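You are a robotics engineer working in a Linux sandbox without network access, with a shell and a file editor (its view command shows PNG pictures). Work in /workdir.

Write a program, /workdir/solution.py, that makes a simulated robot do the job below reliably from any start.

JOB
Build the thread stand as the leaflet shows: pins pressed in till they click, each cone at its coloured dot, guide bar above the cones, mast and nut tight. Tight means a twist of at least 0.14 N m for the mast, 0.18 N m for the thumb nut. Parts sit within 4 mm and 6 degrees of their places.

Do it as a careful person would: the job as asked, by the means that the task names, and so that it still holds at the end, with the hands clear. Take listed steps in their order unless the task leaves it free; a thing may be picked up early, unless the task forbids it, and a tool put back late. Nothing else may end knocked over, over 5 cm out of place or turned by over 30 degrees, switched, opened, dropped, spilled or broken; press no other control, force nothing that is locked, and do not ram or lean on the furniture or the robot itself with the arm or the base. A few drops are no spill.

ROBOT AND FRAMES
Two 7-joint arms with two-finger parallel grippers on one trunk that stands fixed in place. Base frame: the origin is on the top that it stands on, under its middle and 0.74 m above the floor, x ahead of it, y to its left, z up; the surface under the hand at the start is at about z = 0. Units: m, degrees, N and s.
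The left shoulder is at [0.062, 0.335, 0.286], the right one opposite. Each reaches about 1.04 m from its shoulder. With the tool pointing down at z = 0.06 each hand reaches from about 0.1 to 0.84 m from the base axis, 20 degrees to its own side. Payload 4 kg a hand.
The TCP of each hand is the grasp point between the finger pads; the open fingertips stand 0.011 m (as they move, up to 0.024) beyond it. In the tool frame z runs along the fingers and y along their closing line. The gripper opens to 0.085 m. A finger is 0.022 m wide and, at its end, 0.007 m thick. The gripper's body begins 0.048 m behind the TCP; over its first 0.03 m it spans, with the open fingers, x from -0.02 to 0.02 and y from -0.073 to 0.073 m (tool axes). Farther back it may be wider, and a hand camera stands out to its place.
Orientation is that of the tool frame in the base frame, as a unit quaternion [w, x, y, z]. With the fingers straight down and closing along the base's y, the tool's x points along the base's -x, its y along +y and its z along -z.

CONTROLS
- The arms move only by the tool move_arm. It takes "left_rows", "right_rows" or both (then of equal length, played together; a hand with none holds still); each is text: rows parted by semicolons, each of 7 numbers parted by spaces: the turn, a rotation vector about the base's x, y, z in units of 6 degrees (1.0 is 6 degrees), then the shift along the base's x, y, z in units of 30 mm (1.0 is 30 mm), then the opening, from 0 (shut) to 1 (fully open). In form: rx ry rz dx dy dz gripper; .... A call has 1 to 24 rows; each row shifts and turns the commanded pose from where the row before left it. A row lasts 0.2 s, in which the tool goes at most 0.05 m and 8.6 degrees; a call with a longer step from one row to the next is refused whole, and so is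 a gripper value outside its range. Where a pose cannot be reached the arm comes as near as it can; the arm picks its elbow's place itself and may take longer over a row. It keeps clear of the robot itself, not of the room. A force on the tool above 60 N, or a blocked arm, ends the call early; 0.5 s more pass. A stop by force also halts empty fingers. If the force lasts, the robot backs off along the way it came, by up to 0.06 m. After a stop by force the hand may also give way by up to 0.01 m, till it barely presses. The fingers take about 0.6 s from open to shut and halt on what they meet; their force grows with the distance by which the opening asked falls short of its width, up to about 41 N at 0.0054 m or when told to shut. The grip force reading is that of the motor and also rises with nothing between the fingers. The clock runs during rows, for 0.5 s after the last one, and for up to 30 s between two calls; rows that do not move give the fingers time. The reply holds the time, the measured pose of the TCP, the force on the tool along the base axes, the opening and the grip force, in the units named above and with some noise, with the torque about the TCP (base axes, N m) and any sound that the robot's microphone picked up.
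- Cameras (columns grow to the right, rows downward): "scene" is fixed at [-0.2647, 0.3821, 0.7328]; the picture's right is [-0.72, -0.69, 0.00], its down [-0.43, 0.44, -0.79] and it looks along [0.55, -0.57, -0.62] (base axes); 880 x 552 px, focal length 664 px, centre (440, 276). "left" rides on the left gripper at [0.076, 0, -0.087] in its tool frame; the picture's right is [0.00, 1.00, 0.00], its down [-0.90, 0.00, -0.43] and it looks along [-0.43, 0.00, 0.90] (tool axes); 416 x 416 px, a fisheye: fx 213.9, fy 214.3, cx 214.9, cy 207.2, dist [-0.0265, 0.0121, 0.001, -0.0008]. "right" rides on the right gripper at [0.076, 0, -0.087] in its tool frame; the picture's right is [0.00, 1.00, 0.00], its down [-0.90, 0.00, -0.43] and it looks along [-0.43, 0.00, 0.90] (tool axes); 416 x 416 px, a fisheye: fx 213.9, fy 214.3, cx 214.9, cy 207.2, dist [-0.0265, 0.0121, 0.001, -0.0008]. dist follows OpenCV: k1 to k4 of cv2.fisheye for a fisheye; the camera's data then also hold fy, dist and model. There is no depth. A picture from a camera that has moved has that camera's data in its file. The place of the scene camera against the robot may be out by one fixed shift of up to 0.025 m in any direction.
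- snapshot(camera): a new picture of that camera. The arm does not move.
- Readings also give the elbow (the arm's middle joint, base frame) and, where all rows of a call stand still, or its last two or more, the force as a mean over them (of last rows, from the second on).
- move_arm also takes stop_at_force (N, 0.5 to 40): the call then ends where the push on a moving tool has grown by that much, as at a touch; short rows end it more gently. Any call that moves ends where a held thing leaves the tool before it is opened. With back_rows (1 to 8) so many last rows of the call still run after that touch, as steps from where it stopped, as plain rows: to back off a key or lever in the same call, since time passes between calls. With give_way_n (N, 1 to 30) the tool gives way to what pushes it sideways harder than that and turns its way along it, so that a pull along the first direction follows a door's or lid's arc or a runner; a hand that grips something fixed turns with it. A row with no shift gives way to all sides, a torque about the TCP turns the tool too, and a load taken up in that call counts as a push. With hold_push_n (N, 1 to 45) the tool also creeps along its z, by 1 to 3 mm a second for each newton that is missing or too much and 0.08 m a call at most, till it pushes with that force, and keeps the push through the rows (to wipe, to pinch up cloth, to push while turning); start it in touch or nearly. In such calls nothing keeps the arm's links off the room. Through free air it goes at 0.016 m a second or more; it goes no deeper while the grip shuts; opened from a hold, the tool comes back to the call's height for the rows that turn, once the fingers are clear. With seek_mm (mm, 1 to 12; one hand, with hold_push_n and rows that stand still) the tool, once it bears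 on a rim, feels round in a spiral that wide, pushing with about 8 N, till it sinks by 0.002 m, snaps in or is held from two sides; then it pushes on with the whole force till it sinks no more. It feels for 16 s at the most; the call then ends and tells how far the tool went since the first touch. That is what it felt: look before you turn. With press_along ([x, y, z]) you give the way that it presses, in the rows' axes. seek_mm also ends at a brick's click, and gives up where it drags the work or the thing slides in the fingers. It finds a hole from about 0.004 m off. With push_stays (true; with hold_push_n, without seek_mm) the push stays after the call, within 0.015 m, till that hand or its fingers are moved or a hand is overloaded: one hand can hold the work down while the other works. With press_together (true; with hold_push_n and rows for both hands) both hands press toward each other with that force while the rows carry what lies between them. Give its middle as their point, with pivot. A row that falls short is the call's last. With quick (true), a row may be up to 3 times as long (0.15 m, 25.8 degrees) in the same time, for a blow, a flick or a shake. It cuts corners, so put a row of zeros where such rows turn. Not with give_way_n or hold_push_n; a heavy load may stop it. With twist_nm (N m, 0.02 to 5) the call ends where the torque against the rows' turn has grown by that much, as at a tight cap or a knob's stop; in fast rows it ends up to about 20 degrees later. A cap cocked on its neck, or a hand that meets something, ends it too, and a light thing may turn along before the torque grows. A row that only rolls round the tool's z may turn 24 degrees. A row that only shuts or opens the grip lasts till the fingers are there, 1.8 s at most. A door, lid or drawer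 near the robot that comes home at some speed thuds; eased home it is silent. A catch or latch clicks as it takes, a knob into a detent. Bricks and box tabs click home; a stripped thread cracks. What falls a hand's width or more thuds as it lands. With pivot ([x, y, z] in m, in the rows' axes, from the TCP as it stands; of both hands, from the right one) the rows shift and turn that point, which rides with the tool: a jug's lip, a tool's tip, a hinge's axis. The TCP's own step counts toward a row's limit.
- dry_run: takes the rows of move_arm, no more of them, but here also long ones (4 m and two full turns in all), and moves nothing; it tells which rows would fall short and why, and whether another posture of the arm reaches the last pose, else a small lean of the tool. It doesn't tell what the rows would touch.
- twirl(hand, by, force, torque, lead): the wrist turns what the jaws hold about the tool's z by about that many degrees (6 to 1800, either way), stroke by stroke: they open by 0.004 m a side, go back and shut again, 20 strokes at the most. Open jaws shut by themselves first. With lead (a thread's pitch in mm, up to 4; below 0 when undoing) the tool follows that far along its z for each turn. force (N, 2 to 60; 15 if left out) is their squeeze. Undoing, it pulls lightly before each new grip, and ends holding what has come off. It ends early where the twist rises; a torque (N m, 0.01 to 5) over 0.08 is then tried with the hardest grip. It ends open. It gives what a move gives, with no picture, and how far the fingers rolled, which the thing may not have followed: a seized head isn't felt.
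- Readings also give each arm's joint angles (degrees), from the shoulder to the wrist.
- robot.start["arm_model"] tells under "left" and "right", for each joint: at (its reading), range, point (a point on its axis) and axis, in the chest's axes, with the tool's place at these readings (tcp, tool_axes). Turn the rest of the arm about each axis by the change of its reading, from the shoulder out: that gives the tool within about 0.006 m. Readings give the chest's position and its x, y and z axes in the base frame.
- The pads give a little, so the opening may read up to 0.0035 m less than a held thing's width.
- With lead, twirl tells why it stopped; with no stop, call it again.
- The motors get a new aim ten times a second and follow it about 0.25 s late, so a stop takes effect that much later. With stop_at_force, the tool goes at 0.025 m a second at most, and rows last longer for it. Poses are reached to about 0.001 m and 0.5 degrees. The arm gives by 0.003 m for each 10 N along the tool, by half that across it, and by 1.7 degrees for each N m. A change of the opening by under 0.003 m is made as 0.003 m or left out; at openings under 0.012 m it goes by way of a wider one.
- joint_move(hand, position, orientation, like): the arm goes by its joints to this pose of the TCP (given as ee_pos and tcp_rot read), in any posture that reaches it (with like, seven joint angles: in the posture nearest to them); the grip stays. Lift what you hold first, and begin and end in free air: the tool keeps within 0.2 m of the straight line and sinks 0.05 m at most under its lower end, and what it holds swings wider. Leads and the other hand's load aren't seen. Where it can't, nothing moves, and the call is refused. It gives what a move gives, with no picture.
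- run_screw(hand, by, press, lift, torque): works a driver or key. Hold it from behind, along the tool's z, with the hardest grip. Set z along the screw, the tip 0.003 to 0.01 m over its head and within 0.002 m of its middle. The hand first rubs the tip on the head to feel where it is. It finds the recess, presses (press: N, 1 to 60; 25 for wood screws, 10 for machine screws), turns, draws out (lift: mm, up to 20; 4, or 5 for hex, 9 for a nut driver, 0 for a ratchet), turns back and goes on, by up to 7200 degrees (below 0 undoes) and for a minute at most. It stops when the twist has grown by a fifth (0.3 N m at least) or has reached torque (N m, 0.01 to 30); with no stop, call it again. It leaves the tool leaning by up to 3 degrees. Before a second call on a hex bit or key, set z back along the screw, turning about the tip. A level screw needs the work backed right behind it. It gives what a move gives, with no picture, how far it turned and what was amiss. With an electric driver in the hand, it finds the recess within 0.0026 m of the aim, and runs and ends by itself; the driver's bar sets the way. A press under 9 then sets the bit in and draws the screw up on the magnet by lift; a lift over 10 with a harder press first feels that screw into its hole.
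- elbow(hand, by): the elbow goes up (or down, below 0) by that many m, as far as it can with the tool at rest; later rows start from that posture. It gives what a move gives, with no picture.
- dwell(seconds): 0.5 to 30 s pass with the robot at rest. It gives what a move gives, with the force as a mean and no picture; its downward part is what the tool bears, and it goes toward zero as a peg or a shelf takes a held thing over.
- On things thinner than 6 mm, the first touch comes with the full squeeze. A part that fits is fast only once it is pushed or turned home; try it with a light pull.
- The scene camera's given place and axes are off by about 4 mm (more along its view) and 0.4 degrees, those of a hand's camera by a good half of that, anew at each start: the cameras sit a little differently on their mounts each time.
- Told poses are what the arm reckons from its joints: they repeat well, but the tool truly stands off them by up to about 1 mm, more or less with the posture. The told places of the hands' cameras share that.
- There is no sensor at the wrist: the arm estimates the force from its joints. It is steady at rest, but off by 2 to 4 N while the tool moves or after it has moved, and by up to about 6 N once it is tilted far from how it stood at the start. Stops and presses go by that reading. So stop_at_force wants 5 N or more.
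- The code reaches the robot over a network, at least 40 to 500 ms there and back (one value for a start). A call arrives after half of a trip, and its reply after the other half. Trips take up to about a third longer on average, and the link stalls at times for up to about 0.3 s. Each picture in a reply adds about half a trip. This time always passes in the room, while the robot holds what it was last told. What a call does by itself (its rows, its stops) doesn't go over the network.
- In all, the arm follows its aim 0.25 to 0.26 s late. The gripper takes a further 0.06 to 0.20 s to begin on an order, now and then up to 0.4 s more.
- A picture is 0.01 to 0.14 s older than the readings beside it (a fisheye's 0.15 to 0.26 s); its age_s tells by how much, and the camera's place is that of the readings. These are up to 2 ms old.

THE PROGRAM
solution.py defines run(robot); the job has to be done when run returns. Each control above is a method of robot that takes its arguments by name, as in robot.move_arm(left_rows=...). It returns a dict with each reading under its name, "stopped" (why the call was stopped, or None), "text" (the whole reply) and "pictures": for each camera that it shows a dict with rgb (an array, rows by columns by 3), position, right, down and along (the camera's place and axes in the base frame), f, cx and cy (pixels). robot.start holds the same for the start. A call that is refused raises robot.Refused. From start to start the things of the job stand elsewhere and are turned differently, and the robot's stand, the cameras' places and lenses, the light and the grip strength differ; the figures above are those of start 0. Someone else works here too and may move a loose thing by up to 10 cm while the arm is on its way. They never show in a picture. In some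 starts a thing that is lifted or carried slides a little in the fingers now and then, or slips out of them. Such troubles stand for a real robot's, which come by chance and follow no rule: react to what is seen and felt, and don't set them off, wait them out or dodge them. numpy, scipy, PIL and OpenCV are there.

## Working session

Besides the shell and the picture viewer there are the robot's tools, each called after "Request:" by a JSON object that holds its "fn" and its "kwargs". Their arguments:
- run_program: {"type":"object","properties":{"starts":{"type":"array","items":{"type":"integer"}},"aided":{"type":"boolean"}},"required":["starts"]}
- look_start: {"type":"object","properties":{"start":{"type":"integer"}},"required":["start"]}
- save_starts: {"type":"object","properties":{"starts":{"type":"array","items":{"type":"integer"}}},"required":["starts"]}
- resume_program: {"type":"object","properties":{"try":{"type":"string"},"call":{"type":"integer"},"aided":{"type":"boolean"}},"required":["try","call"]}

Start 0 reads:
clock: 0.0
left_ee_pos: [0.5429, 0.0219, 0.3352]
left_tcp_rot: [0.0, 0.001, 1.0, -0.001]
left_wrist_force: [0.0, 0.0, 0.0]
left_wrist_torque: [0.0, 0.0, 0.0]
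left_width: 0.0851
left_gripper_force: 0.1
left_joint angles: [23.8, 39.7, -22.2, 46.4, 14.0, 95.7, 140.2]
left_elbow: [0.3071, 0.228, 0.611]
right_ee_pos: [0.4108, -0.5072, 0.3452]
right_tcp_rot: [0.0, 0.001, 1.0, 0.0]
right_wrist_force: [0.0, 0.0, 0.0]
right_wrist_torque: [0.0, 0.0, 0.0]
right_width: 0.0851
right_gripper_force: 0.0
right_joint angles: [0.6, 12.0, 34.9, 87.8, -6.9, 82.4, -145.4]
right_elbow: [0.151, -0.3359, 0.697]
chest position: [-0.0, 0.0001, 0.2859]
chest axes: [[1.0, -0.0004, 0.0], [0.0004, 1.0, 0.0], [0.0, 0.0, 1.0]]
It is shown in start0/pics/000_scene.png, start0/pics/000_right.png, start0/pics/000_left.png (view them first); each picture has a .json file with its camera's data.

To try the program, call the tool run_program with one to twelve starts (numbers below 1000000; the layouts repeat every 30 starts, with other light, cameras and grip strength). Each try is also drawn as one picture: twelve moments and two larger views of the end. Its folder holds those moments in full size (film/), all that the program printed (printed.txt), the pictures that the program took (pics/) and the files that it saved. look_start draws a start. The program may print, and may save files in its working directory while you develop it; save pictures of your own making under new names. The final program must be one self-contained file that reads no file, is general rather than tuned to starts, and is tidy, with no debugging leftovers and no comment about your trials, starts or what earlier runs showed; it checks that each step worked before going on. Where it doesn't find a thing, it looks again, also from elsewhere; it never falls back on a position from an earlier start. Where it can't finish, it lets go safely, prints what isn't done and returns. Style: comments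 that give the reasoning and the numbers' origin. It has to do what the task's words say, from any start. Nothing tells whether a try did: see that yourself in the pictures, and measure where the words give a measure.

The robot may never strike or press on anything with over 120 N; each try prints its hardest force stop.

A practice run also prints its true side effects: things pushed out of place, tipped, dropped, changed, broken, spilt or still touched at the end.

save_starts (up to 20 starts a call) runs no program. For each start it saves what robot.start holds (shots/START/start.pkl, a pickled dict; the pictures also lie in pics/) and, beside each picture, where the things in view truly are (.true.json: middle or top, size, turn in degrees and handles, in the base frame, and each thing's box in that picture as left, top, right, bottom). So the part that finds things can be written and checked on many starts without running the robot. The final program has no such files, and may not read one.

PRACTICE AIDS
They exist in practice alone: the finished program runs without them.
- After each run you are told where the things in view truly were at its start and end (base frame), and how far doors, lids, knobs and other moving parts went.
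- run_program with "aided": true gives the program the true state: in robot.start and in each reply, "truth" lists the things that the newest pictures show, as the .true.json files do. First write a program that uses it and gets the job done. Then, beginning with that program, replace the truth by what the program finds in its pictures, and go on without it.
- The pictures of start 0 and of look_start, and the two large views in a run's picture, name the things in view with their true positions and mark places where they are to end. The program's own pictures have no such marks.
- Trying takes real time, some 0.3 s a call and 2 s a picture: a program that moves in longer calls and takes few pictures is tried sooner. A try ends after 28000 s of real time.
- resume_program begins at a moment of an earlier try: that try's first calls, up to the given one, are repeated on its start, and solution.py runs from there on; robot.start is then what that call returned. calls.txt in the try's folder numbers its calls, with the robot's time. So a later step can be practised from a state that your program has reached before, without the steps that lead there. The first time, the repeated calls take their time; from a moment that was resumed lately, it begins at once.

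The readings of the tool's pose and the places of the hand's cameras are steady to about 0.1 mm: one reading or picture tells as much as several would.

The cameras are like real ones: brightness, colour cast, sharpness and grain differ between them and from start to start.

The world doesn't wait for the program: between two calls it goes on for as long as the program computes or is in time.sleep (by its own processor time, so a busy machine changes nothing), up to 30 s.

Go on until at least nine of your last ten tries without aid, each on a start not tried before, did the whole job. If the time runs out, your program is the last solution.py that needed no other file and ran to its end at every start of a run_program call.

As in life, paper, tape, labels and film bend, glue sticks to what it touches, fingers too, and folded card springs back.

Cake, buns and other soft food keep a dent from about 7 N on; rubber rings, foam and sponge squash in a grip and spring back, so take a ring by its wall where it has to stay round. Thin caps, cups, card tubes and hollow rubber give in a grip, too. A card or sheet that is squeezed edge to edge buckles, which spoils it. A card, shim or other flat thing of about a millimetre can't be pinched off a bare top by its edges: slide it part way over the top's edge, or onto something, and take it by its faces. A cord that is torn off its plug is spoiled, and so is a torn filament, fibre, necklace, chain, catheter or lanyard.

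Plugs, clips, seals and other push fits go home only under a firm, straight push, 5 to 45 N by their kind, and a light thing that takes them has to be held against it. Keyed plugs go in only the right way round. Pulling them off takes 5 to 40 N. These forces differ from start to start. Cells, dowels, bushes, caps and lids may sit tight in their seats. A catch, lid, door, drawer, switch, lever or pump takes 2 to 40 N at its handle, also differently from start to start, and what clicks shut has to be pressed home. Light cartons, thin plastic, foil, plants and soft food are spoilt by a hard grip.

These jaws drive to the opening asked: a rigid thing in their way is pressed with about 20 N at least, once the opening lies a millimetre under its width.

```bash
cd /workdir && ls -laR . | head -50 && cat start0/pics/*.json; nproc; free -g; python3 -c "import cv2, numpy, scipy; print(cv2.__version__, numpy.__version__, scipy.__version__)"
```

```text
.:
total 16
drwxr-xr-x  4 agent agent 4096 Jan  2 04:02 .
drwxr-xr-x 22 root  root  4096 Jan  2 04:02 ..
drwxr-xr-x  2 agent agent 4096 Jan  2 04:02 pics
drwxr-xr-x  3 agent agent 4096 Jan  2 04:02 start0

./pics:
total 8
drwxr-xr-x 2 agent agent 4096 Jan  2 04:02 .
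drwxr-xr-x 4 agent agent 4096 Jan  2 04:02 ..

./start0:
total 12
drwxr-xr-x 3 agent agent 4096 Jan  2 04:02 .
drwxr-xr-x 4 agent agent 4096 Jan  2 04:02 ..
drwxr-xr-x 2 agent agent 4096 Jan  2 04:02 pics

./start0/pics:
total 1332
drwxr-xr-x 2 agent agent   4096 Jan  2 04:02 .
drwxr-xr-x 3 agent agent   4096 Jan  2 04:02 ..
-rw-r--r-- 1 agent agent    270 Jan  1  1970 000_left.json
-rw-r--r-- 1 agent agent 284979 Jan  1  1970 000_left.png
-rw-r--r-- 1 agent agent    271 Jan  1  1970 000_right.json
-rw-r--r-- 1 agent agent 262512 Jan  1  1970 000_right.png
-rw-r--r-- 1 agent agent    200 Jan  1  1970 000_scene.json
-rw-r--r-- 1 agent agent 787619 Jan  1  1970 000_scene.png
{"position": [0.4677, 0.0223, 0.4223], "right": [0.002, 1.0, -0.0009], "down": [0.9024, -0.0014, 0.431], "along": [0.431, -0.0017, -0.9024], "f": 213.9, "cx": 214.9, "cy": 207.2, "fy": 214.3, "dist": [-0.0265, 0.0121, 0.001, -0.0008], "model": "fisheye", "age_s": 0.184}{"position": [0.3336, -0.5074, 0.4314], "right": [0.002, 1.0, 0.0006], "down": [0.9026, -0.002, 0.4305], "along": [0.4305, -0.0003, -0.9026], "f": 213.9, "cx": 214.9, "cy": 207.2, "fy": 214.3, "dist": [-0.0265, 0.0121, 0.001, -0.0008], "model": "fisheye", "age_s": 0.201}{"position": [-0.2647, 0.3821, 0.7328], "right": [-0.7196, -0.6943, 0.0], "down": [-0.4283, 0.4439, -0.7871], "along": [0.5465, -0.5665, -0.6168], "f": 663.6, "cx": 440.0, "cy": 276.0, "age_s": 0.052}2
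               total        used        free      shared  buff/cache   available
Mem:               3           0           3           0           0           3
Swap:              0           0           0
4.12.0 2.3.5 1.16.1
```

View /workdir/start0/pics/000_scene.png

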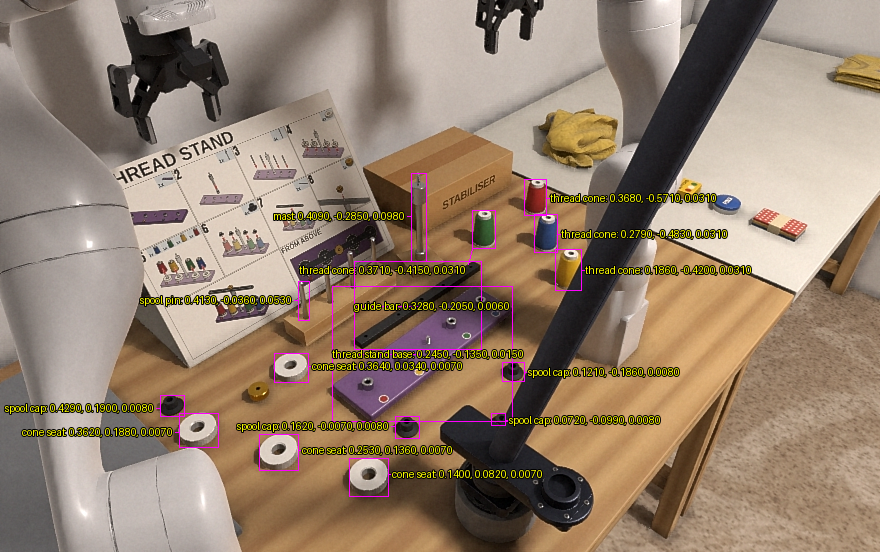

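View /workdir/start0/pics/000_right.png

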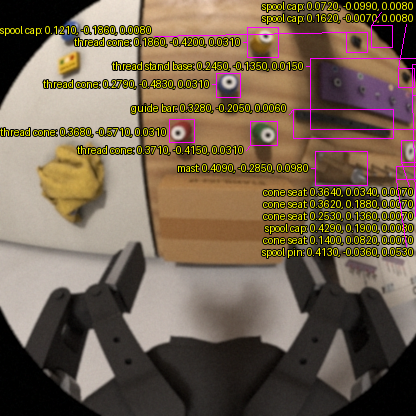

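View /workdir/start0/pics/000_left.png

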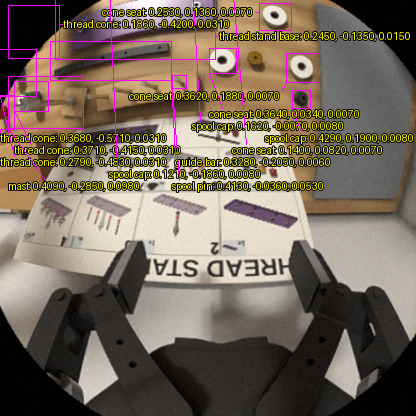

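Request:
{"fn": "save_starts", "kwargs": {"starts": [0,1,2,3,4,5,6,7,8,9,10,11,12,13,14,15,16,17,18,19]}}

```text
shots/0: start.pkl, pics/000_scene.true.json, pics/000_right.true.json, pics/000_left.true.json
shots/1: start.pkl, pics/000_scene.true.json, pics/000_right.true.json, pics/000_left.true.json
shots/2: start.pkl, pics/000_scene.true.json, pics/000_right.true.json, pics/000_left.true.json
shots/3: start.pkl, pics/000_scene.true.json, pics/000_right.true.json, pics/000_left.true.json
shots/4: start.pkl, pics/000_scene.true.json, pics/000_right.true.json, pics/000_left.true.json
shots/5: start.pkl, pics/000_scene.true.json, pics/000_right.true.json, pics/000_left.true.json
shots/6: start.pkl, pics/000_scene.true.json, pics/000_right.true.json, pics/000_left.true.json
shots/7: start.pkl, pics/000_scene.true.json, pics/000_right.true.json, pics/000_left.true.json
shots/8: start.pkl, pics/000_scene.true.json, pics/000_right.true.json, pics/000_left.true.json
shots/9: start.pkl, pics/000_scene.true.json, pics/000_right.true.json, pics/000_left.true.json
shots/10: start.pkl, pics/000_scene.true.json, pics/000_right.true.json, pics/000_left.true.json
shots/11: start.pkl, pics/000_scene.true.json, pics/000_right.true.json, pics/000_left.true.json
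shots/12: start.pkl, pics/000_scene.true.json, pics/000_right.true.json, pics/000_left.true.json
shots/13: start.pkl, pics/000_scene.true.json, pics/000_right.true.json, pics/000_left.true.json
shots/14: start.pkl, pics/000_scene.true.json, pics/000_right.true.json, pics/000_left.true.json
shots/15: start.pkl, pics/000_scene.true.json, pics/000_right.true.json, pics/000_left.true.json
shots/16: start.pkl, pics/000_scene.true.json, pics/000_right.true.json, pics/000_left.true.json
shots/17: start.pkl, pics/000_scene.true.json, pics/000_right.true.json, pics/000_left.true.json
shots/18: start.pkl, pics/000_scene.true.json, pics/000_right.true.json, pics/000_left.true.json
shots/19: start.pkl, pics/000_scene.true.json, pics/000_right.true.json, pics/000_left.true.json
```

Request:
{"fn": "save_starts", "kwargs": {"starts": [20,21,22,23,24,25,26,27,28,29]}}

```text
shots/20: start.pkl, pics/000_scene.true.json, pics/000_right.true.json, pics/000_left.true.json
shots/21: start.pkl, pics/000_scene.true.json, pics/000_right.true.json, pics/000_left.true.json
shots/22: start.pkl, pics/000_scene.true.json, pics/000_right.true.json, pics/000_left.true.json
shots/23: start.pkl, pics/000_scene.true.json, pics/000_right.true.json, pics/000_left.true.json
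shots/24: start.pkl, pics/000_scene.true.json, pics/000_right.true.json, pics/000_left.true.json
shots/25: start.pkl, pics/000_scene.true.json, pics/000_right.true.json, pics/000_left.true.json
shots/26: start.pkl, pics/000_scene.true.json, pics/000_right.true.json, pics/000_left.true.json
shots/27: start.pkl, pics/000_scene.true.json, pics/000_right.true.json, pics/000_left.true.json
shots/28: start.pkl, pics/000_scene.true.json, pics/000_right.true.json, pics/000_left.true.json
shots/29: start.pkl, pics/000_scene.true.json, pics/000_right.true.json, pics/000_left.true.json
```

```bash
cd /workdir && ls -R shots/0 && cat shots/0/pics/000_scene.true.json && python3 -c "
import pickle
d=pickle.load(open('shots/0/start.pkl','rb'))
for k,v in d.items():
    if k=='pictures':
        for c,p in v.items(): print(c,{a:(b if a!='rgb' else b.shape) for a,b in p.items()})
    else: print(k,repr(v))
"
```

```text
shots/0:
pics
start.pkl

shots/0/pics:
000_left.json
000_left.png
000_left.true.json
000_right.json
000_right.png
000_right.true.json
000_scene.json
000_scene.png
000_scene.true.json
{"time_s": 0.0, "things": [{"name": "thread stand base", "centre": [0.245, -0.135, 0.015], "size": [0.31, 0.085, 0.03], "yaw": -90.0, "tilt": 0, "foot_top_z": [0.0, 0.03], "box": [332, 286, 512, 421]}, {"name": "cone seat", "centre": [0.364, 0.034, 0.007], "size": [0.048, 0.046, 0.013], "yaw": 3.0, "tilt": 0, "foot_top_z": [0.0, 0.013], "box": [274, 353, 308, 382]}, {"name": "thread cone", "centre": [0.368, -0.571, 0.031], "size": [0.042, 0.04, 0.062], "yaw": 122.0, "tilt": 0, "foot_top_z": [0.0, 0.062], "box": [524, 179, 546, 215]}, {"name": "spool cap", "centre": [0.162, -0.007, 0.008], "size": [0.032, 0.032, 0.016], "yaw": -55.0, "tilt": 0, "foot_top_z": [0.0, 0.016], "box": [395, 416, 419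, 438]}, {"name": "cone seat", "centre": [0.362, 0.188, 0.007], "size": [0.048, 0.046, 0.013], "yaw": 100.0, "tilt": 0, "foot_top_z": [0.0, 0.013], "box": [179, 413, 218, 447]}, {"name": "thread cone", "centre": [0.186, -0.42, 0.031], "size": [0.042, 0.04, 0.062], "yaw": -45.0, "tilt": 0, "foot_top_z": [0.0, 0.062], "box": [555, 249, 581, 290]}, {"name": "spool cap", "centre": [0.072, -0.099, 0.008], "size": [0.032, 0.032, 0.016], "yaw": 70.0, "tilt": 0, "foot_top_z": [0.0, 0.016], "box": [491, 413, 505, 425]}, {"name": "cone seat", "centre": [0.253, 0.136, 0.007], "size": [0.048, 0.046, 0.013], "yaw": -102.0, "tilt": 0, "foot_top_z": [0.0, 0.013], "box": [259, 434, 298, 470]}, {"name": "thread cone", "centre": [0.371, -0.415, 0.031], "size": [0.042, 0.04, 0.062], "yaw": -117.0, "tilt": 0, "foot_top_z": [0.0, 0.062], "box": [472, 210, 495, 248]}, {"name": "spool cap", "centre": [0.429, 0.19, 0.008], "size": [0.032, 0.032, 0.016], "yaw": -54.0, "tilt": 0, "foot_top_z": [0.0, 0.016], "box": [160, 395, 184, 416]}, {"name": "cone seat", "centre": [0.14, 0.082, 0.007], "size": [0.048, 0.046, 0.013], "yaw": -57.0, "tilt": 0, "foot_top_z": [0.0, 0.013], "box": [349, 458, 388, 496]}, {"name": "thread cone", "centre": [0.279, -0.483, 0.031], "size": [0.042, 0.04, 0.062], "yaw": -69.0, "tilt": 0, "foot_top_z": [0.0, 0.062], "box": [534, 214, 557, 252]}, {"name": "spool cap", "centre": [0.121, -0.186, 0.008], "size": [0.032, 0.032, 0.016], "yaw": 146.0, "tilt": 0, "foot_top_z": [0.0, 0.016], "box": [502, 362, 524, 381]}, {"name": "guide bar", "centre": [0.328, -0.205, 0.006], "size": [0.276, 0.018, 0.012], "yaw": -91.0, "tilt": 0, "foot_top_z": [0.0, 0.012], "box": [354, 261, 481, 349]}, {"name": "mast", "centre": [0.409, -0.285, 0.098], "size": [0.025, 0.025, 0.172], "yaw": 164.0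, "tilt": 0, "foot_top_z": [0.012, 0.184], "box": [411, 173, 426, 261]}, {"name": "spool pin", "centre": [0.413, -0.036, 0.053], "size": [0.008, 0.008, 0.096], "yaw": -178.0, "tilt": 0, "foot_top_z": [0.005, 0.101], "box": [298, 281, 309, 320]}]}stopped None
text 'clock: 0.0\nleft_ee_pos: [0.5429, 0.0219, 0.3352]\nleft_tcp_rot: [0.0, 0.001, 1.0, -0.001]\nleft_wrist_force: [0.0, 0.0, 0.0]\nleft_wrist_torque: [0.0, 0.0, 0.0]\nleft_width: 0.0851\nleft_gripper_force: 0.1\nleft_joint angles: [23.8, 39.7, -22.2, 46.4, 14.0, 95.7, 140.2]\nleft_elbow: [0.3071, 0.228, 0.611]\nright_ee_pos: [0.4108, -0.5072, 0.3452]\nright_tcp_rot: [0.0, 0.001, 1.0, 0.0]\nright_wrist_force: [0.0, 0.0, 0.0]\nright_wrist_torque: [0.0, 0.0, 0.0]\nright_width: 0.0851\nright_gripper_force: 0.0\nright_joint angles: [0.6, 12.0, 34.9, 87.8, -6.9, 82.4, -145.4]\nright_elbow: [0.151, -0.3359, 0.697]\nchest position: [-0.0, 0.0001, 0.2859]\nchest axes: [[1.0, -0.0004, 0.0], [0.0004, 1.0, 0.0], [0.0, 0.0, 1.0]]'
clock 0.0
left_ee_pos [0.5429, 0.0219, 0.3352]
left_tcp_rot [0.0, 0.001, 1.0, -0.001]
left_wrist_force [0.0, 0.0, 0.0]
left_wrist_torque [0.0, 0.0, 0.0]
left_width 0.0851
left_gripper_force 0.1
left_joint angles [23.8, 39.7, -22.2, 46.4, 14.0, 95.7, 140.2]
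left_elbow [0.3071, 0.228, 0.611]
right_ee_pos [0.4108, -0.5072, 0.3452]
right_tcp_rot [0.0, 0.001, 1.0, 0.0]
right_wrist_force [0.0, 0.0, 0.0]
right_wrist_torque [0.0, 0.0, 0.0]
right_width 0.0851
right_gripper_force 0.0
right_joint angles [0.6, 12.0, 34.9, 87.8, -6.9, 82.4, -145.4]
right_elbow [0.151, -0.3359, 0.697]
chest position [-0.0, 0.0001, 0.2859]
chest axes [[1.0, -0.0004, 0.0], [0.0004, 1.0, 0.0], [0.0, 0.0, 1.0]]
scene {'position': array([-0.2647,  0.3821,  0.7328]), 'right': array([-0.7196, -0.6943,  0.    ]), 'down': array([-0.4283,  0.4439, -0.7871]), 'along': array([ 0.5465, -0.5665, -0.6168]), 'f': 663.6, 'cx': 440.0, 'cy': 276.0, 'age_s': 0.052, 'rgb': (552, 880, 3)}
right {'position': array([ 0.3336, -0.5074,  0.4314]), 'right': array([2.e-03, 1.e+00, 6.e-04]), 'down': array([ 0.9026, -0.002 ,  0.4305]), 'along': array([ 4.305e-01, -3.000e-04, -9.026e-01]), 'f': 213.9, 'cx': 214.9, 'cy': 207.2, 'fy': 214.3, 'dist': array([-0.0265,  0.0121,  0.001 , -0.0008]), 'model': 'fisheye', 'age_s': 0.201, 'rgb': (416, 416, 3)}
left {'position': array([0.4677, 0.0223, 0.4223]), 'right': array([ 2.e-03,  1.e+00, -9.e-04]), 'down': array([ 0.9024, -0.0014,  0.431 ]), 'along': array([ 0.431 , -0.0017, -0.9024]), 'f': 213.9, 'cx': 214.9, 'cy': 207.2, 'fy': 214.3, 'dist': array([-0.0265,  0.0121,  0.001 , -0.0008]), 'model': 'fisheye', 'age_s': 0.184, 'rgb': (416, 416, 3)}
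arm_model {'left': {'at': [23.78, 39.71, -22.23, 46.45, 14.01, 95.74, 140.25], 'range': [[-175.0, 175.0], [-126.0, 126.0], [-175.0, 175.0], [2.0, 145.0], [-175.0, 175.0], [-117.0, 117.0], [-175.0, 175.0]], 'point': [[0.06, 0.33, -0.1283], [0.0622, 0.3349, 0.0], [0.1877, 0.2866, 0.1619], [0.3067, 0.2277, 0.3253], [0.4619, 0.0904, 0.3479], [0.5428, 0.0228, 0.3587], [0.5428, 0.0224, 0.1912]], 'axis': [[0.0, 0.0, -1.0], [0.4032, 0.9151, 0.0], [0.5846, -0.2576, 0.7693], [0.6396, 0.7297, -0.2417], [0.7646, -0.6365, 0.1014], [0.6399, 0.7685, -0.0009], [0.0005, -0.0016, -1.0]], 'slides': [False, False, False, False, False, False, False], 'tcp': [0.5429, 0.0222, 0.0492], 'tool_axes': [[-1.0, 0.0006, -0.0005], [0.0006, 1.0, -0.0016], [0.0005, -0.0016, -1.0]]}, 'right': {'at': [0.58, 11.96, 34.88, 87.77, -6.87, 82.43, -145.42], 'range': [[-175.0, 175.0], [-126.0, 126.0], [-175.0, 175.0], [2.0, 145.0], [-175.0, 175.0], [-117.0, 117.0], [-175.0, 175.0]], 'point': [[0.06, -0.33, -0.1283], [0.0601, -0.3354, 0.0], [0.1037, -0.3413, 0.2058], [0.1508, -0.3356, 0.4109], [0.3244, -0.4477, 0.3827], [0.4109, -0.5072, 0.3687], [0.411, -0.507, 0.2012]], 'axis': [[0.0, 0.0, 1.0], [-0.0101, 0.9999, 0.0], [-0.2072, -0.0021, -0.9783], [0.551, 0.826, -0.1185], [-0.8158, 0.5631, 0.1319], [0.5681, 0.823, 0.0002], [0.0, -0.0002, 1.0]], 'slides': [False, False, False, False, False, False, False], 'tcp': [0.411, -0.507, 0.0592], 'tool_axes': [[-1.0, 0.0007, 0.0], [0.0007, 1.0, 0.0002], [0.0, 0.0002, -1.0]]}}
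```

```bash
cd /workdir && mkdir -p v && python3 -c "
from PIL import Image
im=Image.open('shots/0/pics/000_scene.png'); im.resize((1760,1104),Image.LANCZOS).save('v/a.png')
im.crop((100,80,420,380)).resize((1600,1500),Image.LANCZOS).save('v/b.png')
"
```

```text
(no output)
```

View /workdir/v/a.png

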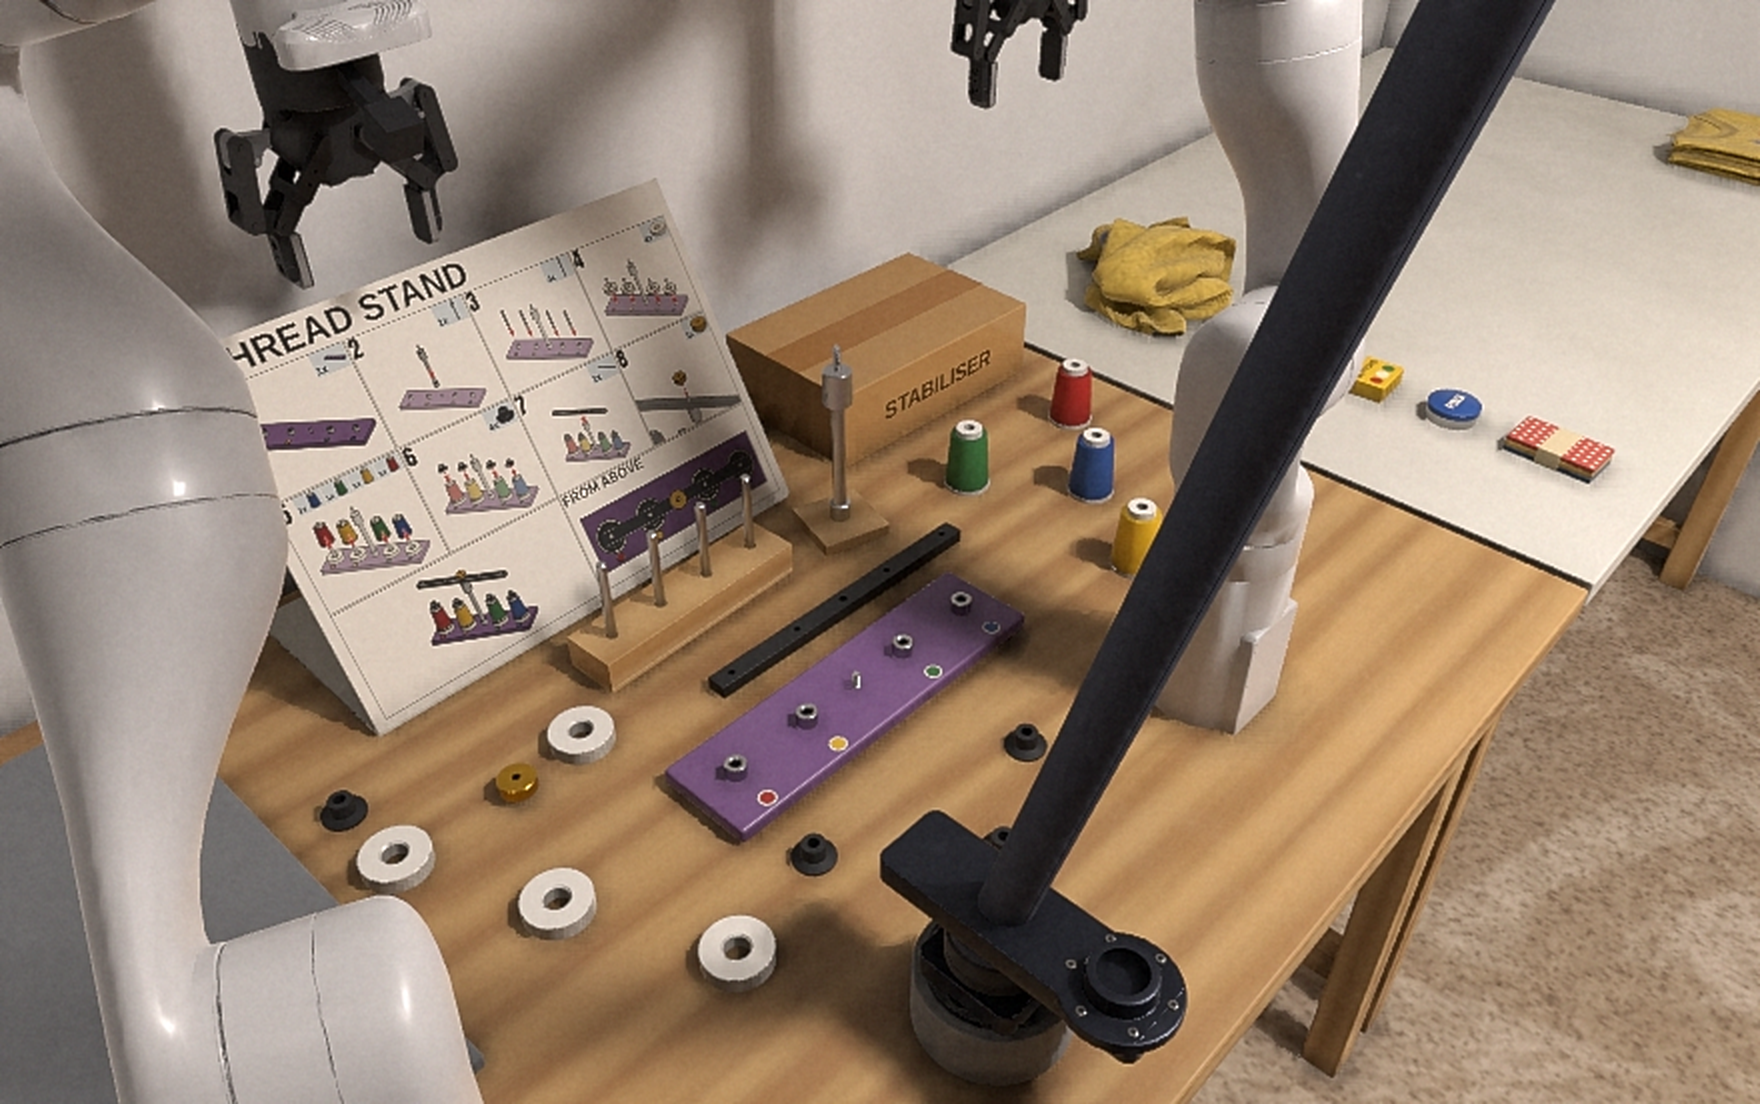

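View /workdir/v/b.png

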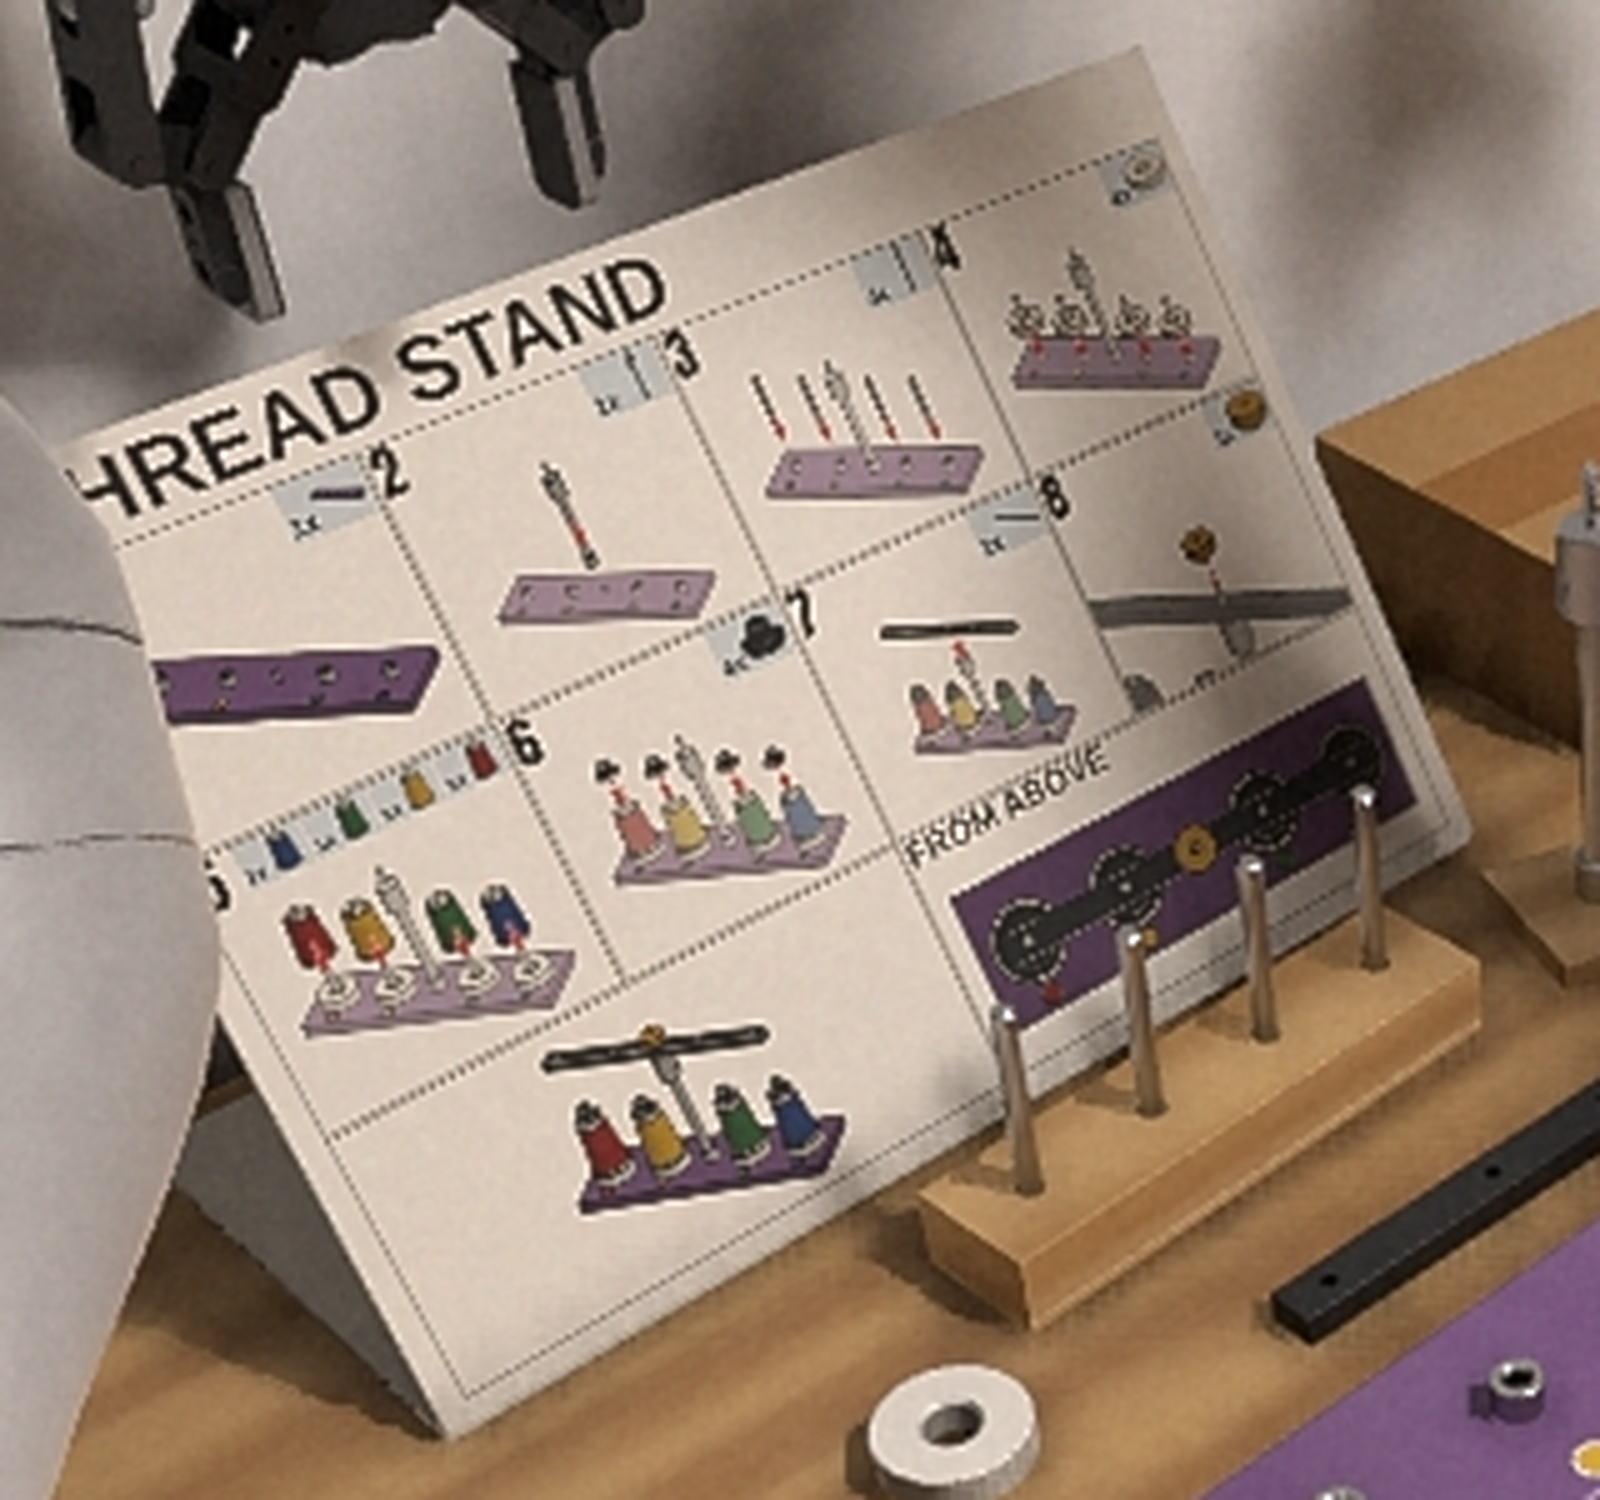

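```bash
cd /workdir && python3 -c "
from PIL import Image, ImageDraw
for k in range(5):
    M=Image.new('RGB',(1760,552*3))
    for i in range(6):
        s=k*6+i
        im=Image.open(f'shots/{s}/pics/000_scene.png').convert('RGB'); ImageDraw.Draw(im).text((5,5),str(s),fill=(255,0,0))
        M.paste(im,((i%2)*880,(i//2)*552))
    M.save(f'v/m{k}.png')
"
python3 -c "
import json,pickle,numpy as np
for s in range(30):
    d=pickle.load(open(f'shots/{s}/start.pkl','rb'))
    th={}
    for c in ['scene','left','right']:
        for t in json.load(open(f'shots/{s}/pics/000_{c}.true.json'))['things']:
            th[(t['name'],tuple(t['centre']))]=t
    names={}
    for (n,c),t in th.items(): names.setdefault(n,[]).append(t)
    print(s,d['left_ee_pos'],d['right_ee_pos'],d['pictures']['scene']['position'],{n:len(v) for n,v in names.items()})
    for n in ['thread stand base','guide bar','mast','spool pin','thumb nut']:
        if n in names: print('    ',n,[(t['centre'],t['size'],t['yaw']) for t in names[n]])
" | head -70
```

```text
0 [0.5429, 0.0219, 0.3352] [0.4108, -0.5072, 0.3452] [-0.2647  0.3821  0.7328] {'thread stand base': 1, 'cone seat': 4, 'thread cone': 4, 'spool cap': 4, 'guide bar': 1, 'mast': 1, 'spool pin': 1}
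     thread stand base [([0.245, -0.135, 0.015], [0.31, 0.085, 0.03], -90.0)]
     guide bar [([0.328, -0.205, 0.006], [0.276, 0.018, 0.012], -91.0)]
     mast [([0.409, -0.285, 0.098], [0.025, 0.025, 0.172], 164.0)]
     spool pin [([0.413, -0.036, 0.053], [0.008, 0.008, 0.096], -178.0)]
1 [0.5383, 0.0771, 0.3216] [0.496, -0.3822, 0.3313] [0.0761 0.0395 1.0247] {'thread stand base': 1, 'cone seat': 4, 'thread cone': 4, 'spool cap': 4, 'guide bar': 1, 'mast': 1, 'spool pin': 1}
     thread stand base [([0.319, -0.148, 0.015], [0.31, 0.085, 0.03], -92.0)]
     guide bar [([0.396, -0.206, 0.006], [0.276, 0.018, 0.012], 89.0)]
     mast [([0.457, -0.268, 0.098], [0.025, 0.025, 0.172], 177.0)]
     spool pin [([0.458, -0.017, 0.053], [0.008, 0.008, 0.096], -178.0)]
2 [0.4626, 0.2848, 0.2762] [0.445, -0.1169, 0.2755] [-0.0479  0.0233  1.037 ] {'thread stand base': 1, 'cone seat': 4, 'thread cone': 4, 'spool cap': 4, 'guide bar': 1, 'mast': 1, 'spool pin': 1}
     thread stand base [([0.213, 0.018, 0.015], [0.31, 0.085, 0.03], 64.0)]
     guide bar [([0.382, -0.088, 0.006], [0.276, 0.018, 0.012], -89.0)]
     mast [([0.448, -0.157, 0.098], [0.025, 0.025, 0.172], 173.0)]
     spool pin [([0.439, 0.153, 0.053], [0.008, 0.008, 0.096], -167.0)]
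3 [0.539, -0.0711, 0.3119] [0.396, -0.5191, 0.3479] [ 0.0979 -0.0804  1.0555] {'thread stand base': 1, 'cone seat': 4, 'thread cone': 4, 'spool cap': 4, 'guide bar': 1, 'mast': 1, 'spool pin': 1}
     thread stand base [([0.299, -0.194, 0.015], [0.31, 0.085, 0.03], -96.0)]
     guide bar [([0.382, -0.27, 0.006], [0.276, 0.018, 0.012], -90.0)]
     mast [([0.443, -0.36, 0.098], [0.025, 0.025, 0.172], 173.0)]
     spool pin [([0.452, -0.097, 0.053], [0.008, 0.008, 0.096], -174.0)]
4 [0.4914, 0.5188, 0.2858] [0.3761, -0.0004, 0.3371] [-0.2935 -0.4189  0.7048] {'thread stand base': 1, 'cone seat': 4, 'thread cone': 4, 'spool cap': 4, 'guide bar': 1, 'mast': 1, 'spool pin': 1}
     thread stand base [([0.245, 0.111, 0.015], [0.31, 0.085, 0.03], 107.0)]
     guide bar [([0.386, 0.072, 0.006], [0.276, 0.018, 0.012], -85.0)]
     mast [([0.468, -0.045, 0.098], [0.025, 0.025, 0.172], 165.0)]
     spool pin [([0.479, 0.202, 0.053], [0.008, 0.008, 0.096], 170.0)]
5 [0.3756, 0.0159, 0.2496] [0.4507, -0.4309, 0.3112] [ 0.0966 -0.1711  1.0686] {'thread stand base': 1, 'cone seat': 4, 'thread cone': 4, 'spool cap': 4, 'guide bar': 1, 'mast': 1, 'spool pin': 1}
     thread stand base [([0.291, -0.18, 0.015], [0.31, 0.085, 0.03], -98.0)]
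     guide bar [([0.383, -0.259, 0.006], [0.276, 0.018, 0.012], -91.0)]
     mast [([0.447, -0.354, 0.098], [0.025, 0.025, 0.172], 176.0)]
     spool pin [([0.446, -0.097, 0.053], [0.008, 0.008, 0.096], -177.0)]
6 [0.5432, -0.0149, 0.3275] [0.4138, -0.6284, 0.282] [ 0.0311 -0.0613  1.0707] {'thread stand base': 1, 'cone seat': 4, 'thread cone': 4, 'spool cap': 4, 'guide bar': 1, 'mast': 1, 'spool pin': 1}
     thread stand base [([0.292, -0.185, 0.015], [0.31, 0.085, 0.03], -88.0)]
     guide bar [([0.377, -0.274, 0.006], [0.276, 0.018, 0.012], -89.0)]
     mast [([0.444, -0.328, 0.098], [0.025, 0.025, 0.172], -178.0)]
     spool pin [([0.475, -0.093, 0.053], [0.008, 0.008, 0.096], -179.0)]
7 [0.4782, 0.2589, 0.2413] [0.4466, -0.1094, 0.2557] [-0.0748  0.0851  1.3913] {'thread stand base': 1, 'cone seat': 4, 'thread cone': 4, 'spool cap': 4, 'guide bar': 1, 'mast': 1, 'spool pin': 1}
     thread stand base [([0.178, 0.008, 0.015], [0.31, 0.085, 0.03], -94.0)]
     guide bar [([0.373, -0.055, 0.006], [0.276, 0.018, 0.012], 89.0)]
     mast [([0.451, -0.173, 0.098], [0.025, 0.025, 0.172], -176.0)]
     spool pin [([0.443, 0.099, 0.053], [0.008, 0.008, 0.096], 176.0)]
8 [0.5374, -0.0804, 0.2951] [0.3884, -0.4924, 0.3246] [0.0184 0.0101 0.9688] {'thread stand base': 1, 'cone seat': 4, 'thread cone': 4, 'spool cap': 4, 'guide bar': 1, 'mast': 1, 'spool pin': 1}
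     thread stand base [([0.253, -0.173, 0.015], [0.31, 0.085, 0.03], -88.0)]
     guide bar [([0.332, -0.246, 0.006], [0.276, 0.018, 0.012], -92.0)]
     mast [([0.401, -0.333, 0.098], [0.025, 0.025, 0.172], -178.0)]
     spool pin [([0.421, -0.104, 0.053], [0.008, 0.008, 0.096], -179.0)]
9 [0.5384, 0.0713, 0.3371] [0.3931, -0.3758, 0.3306] [0.0754 0.0347 0.9634] {'thread stand base': 1, 'cone seat': 4, 'thread cone': 4, 'spool cap': 4, 'guide bar': 1, 'mast': 1, 'spool pin': 1}
     thread stand base [([0.297, -0.188, 0.015], [0.31, 0.085, 0.03], -89.0)]
     guide bar [([0.382, -0.27, 0.006], [0.276, 0.018, 0.012], -90.0)]
     mast [([0.459, -0.325, 0.098], [0.025, 0.025, 0.172], -179.0)]
     spool pin [([0.453, -0.083, 0.053], [0.008, 0.008, 0.096], 174.0)]
10 [0.3765, -0.0013, 0.2719] [0.4359, -0.5827, 0.3309] [0.0212 0.0258 1.073 ] {'thread stand base': 1, 'cone seat': 4, 'thread cone': 4, 'spool cap': 4, 'guide bar': 1, 'mast': 1, 'spool pin': 1}
     thread stand base [([0.245, -0.135, 0.015], [0.31, 0.085, 0.03], -90.0)]
     guide bar [([0.334, -0.24, 0.006], [0.276, 0.018, 0.012], -90.0)]
     mast [([0.408, -0.256, 0.098], [0.025, 0.025, 0.172], 171.0)]
     spool pin [([0.429, 0.012, 0.053], [0.008, 0.008, 0.096], 171.0)]
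11 [0.4195, 0.1879, 0.3235] [0.4994, -0.2151, 0.2525] [ 0.0359 -0.0599  1.0601] {'thread stand base': 1, 'cone seat': 4, 'thread cone': 4, 'spool cap': 4, 'guide bar': 1, 'mast': 1, 'spool pin': 1}
     thread stand base [([0.24, -0.036, 0.015], [0.31, 0.085, 0.03], -87.0)]
     guide bar [([0.344, -0.142, 0.006], [0.276, 0.018, 0.012], -90.0)]
     mast [([0.413, -0.186, 0.098], [0.025, 0.025, 0.172], -179.0)]
     spool pin [([0.429, 0.05, 0.053], [0.008, 0.008, 0.096], 177.0)]
12 [0.5364, -0.0868, 0.2893] [0.4784, -0.5016, 0.2748] [ 0.0665 -0.0692  1.0588] {'thread stand base': 1, 'cone seat': 4, 'thread cone': 4, 'spool cap': 4, 'guide bar': 1, 'mast': 1, 'spool pin': 1}
     thread stand base [([0.269, -0.185, 0.015], [0.31, 0.085, 0.03], -89.0)]
     guide bar [([0.35, -0.262, 0.006], [0.276, 0.018, 0.012], -92.0)]
     mast [([0.455, -0.338, 0.098], [0.025, 0.025, 0.172], -176.0)]
     spool pin [([0.481, -0.083, 0.053], [0.008, 0.008, 0.096], 175.0)]
13 [0.3752, -0.0274, 0.2521] [0.4141, -0.4709, 0.3326] [-0.011  -0.1451  1.102 ] {'thread stand base': 1, 'cone seat': 4, 'thread cone': 4, 'spool cap': 4, 'guide bar': 1, 'mast': 1, 'spool pin': 1}
     thread stand base [([0.151, -0.131, 0.015], [0.31, 0.085, 0.03], 91.0)]
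     guide bar [([0.346, -0.192, 0.006], [0.276, 0.018, 0.012], -90.0)]
     mast [([0.409, -0.292, 0.098], [0.025, 0.025, 0.172], 178.0)]
     spool pin [([0.419, -0.041, 0.053], [0.008, 0.008, 0.096], 174.0)]Exception ignored on flushing sys.stdout:
BrokenPipeError: [Errno 32] Broken pipe
```

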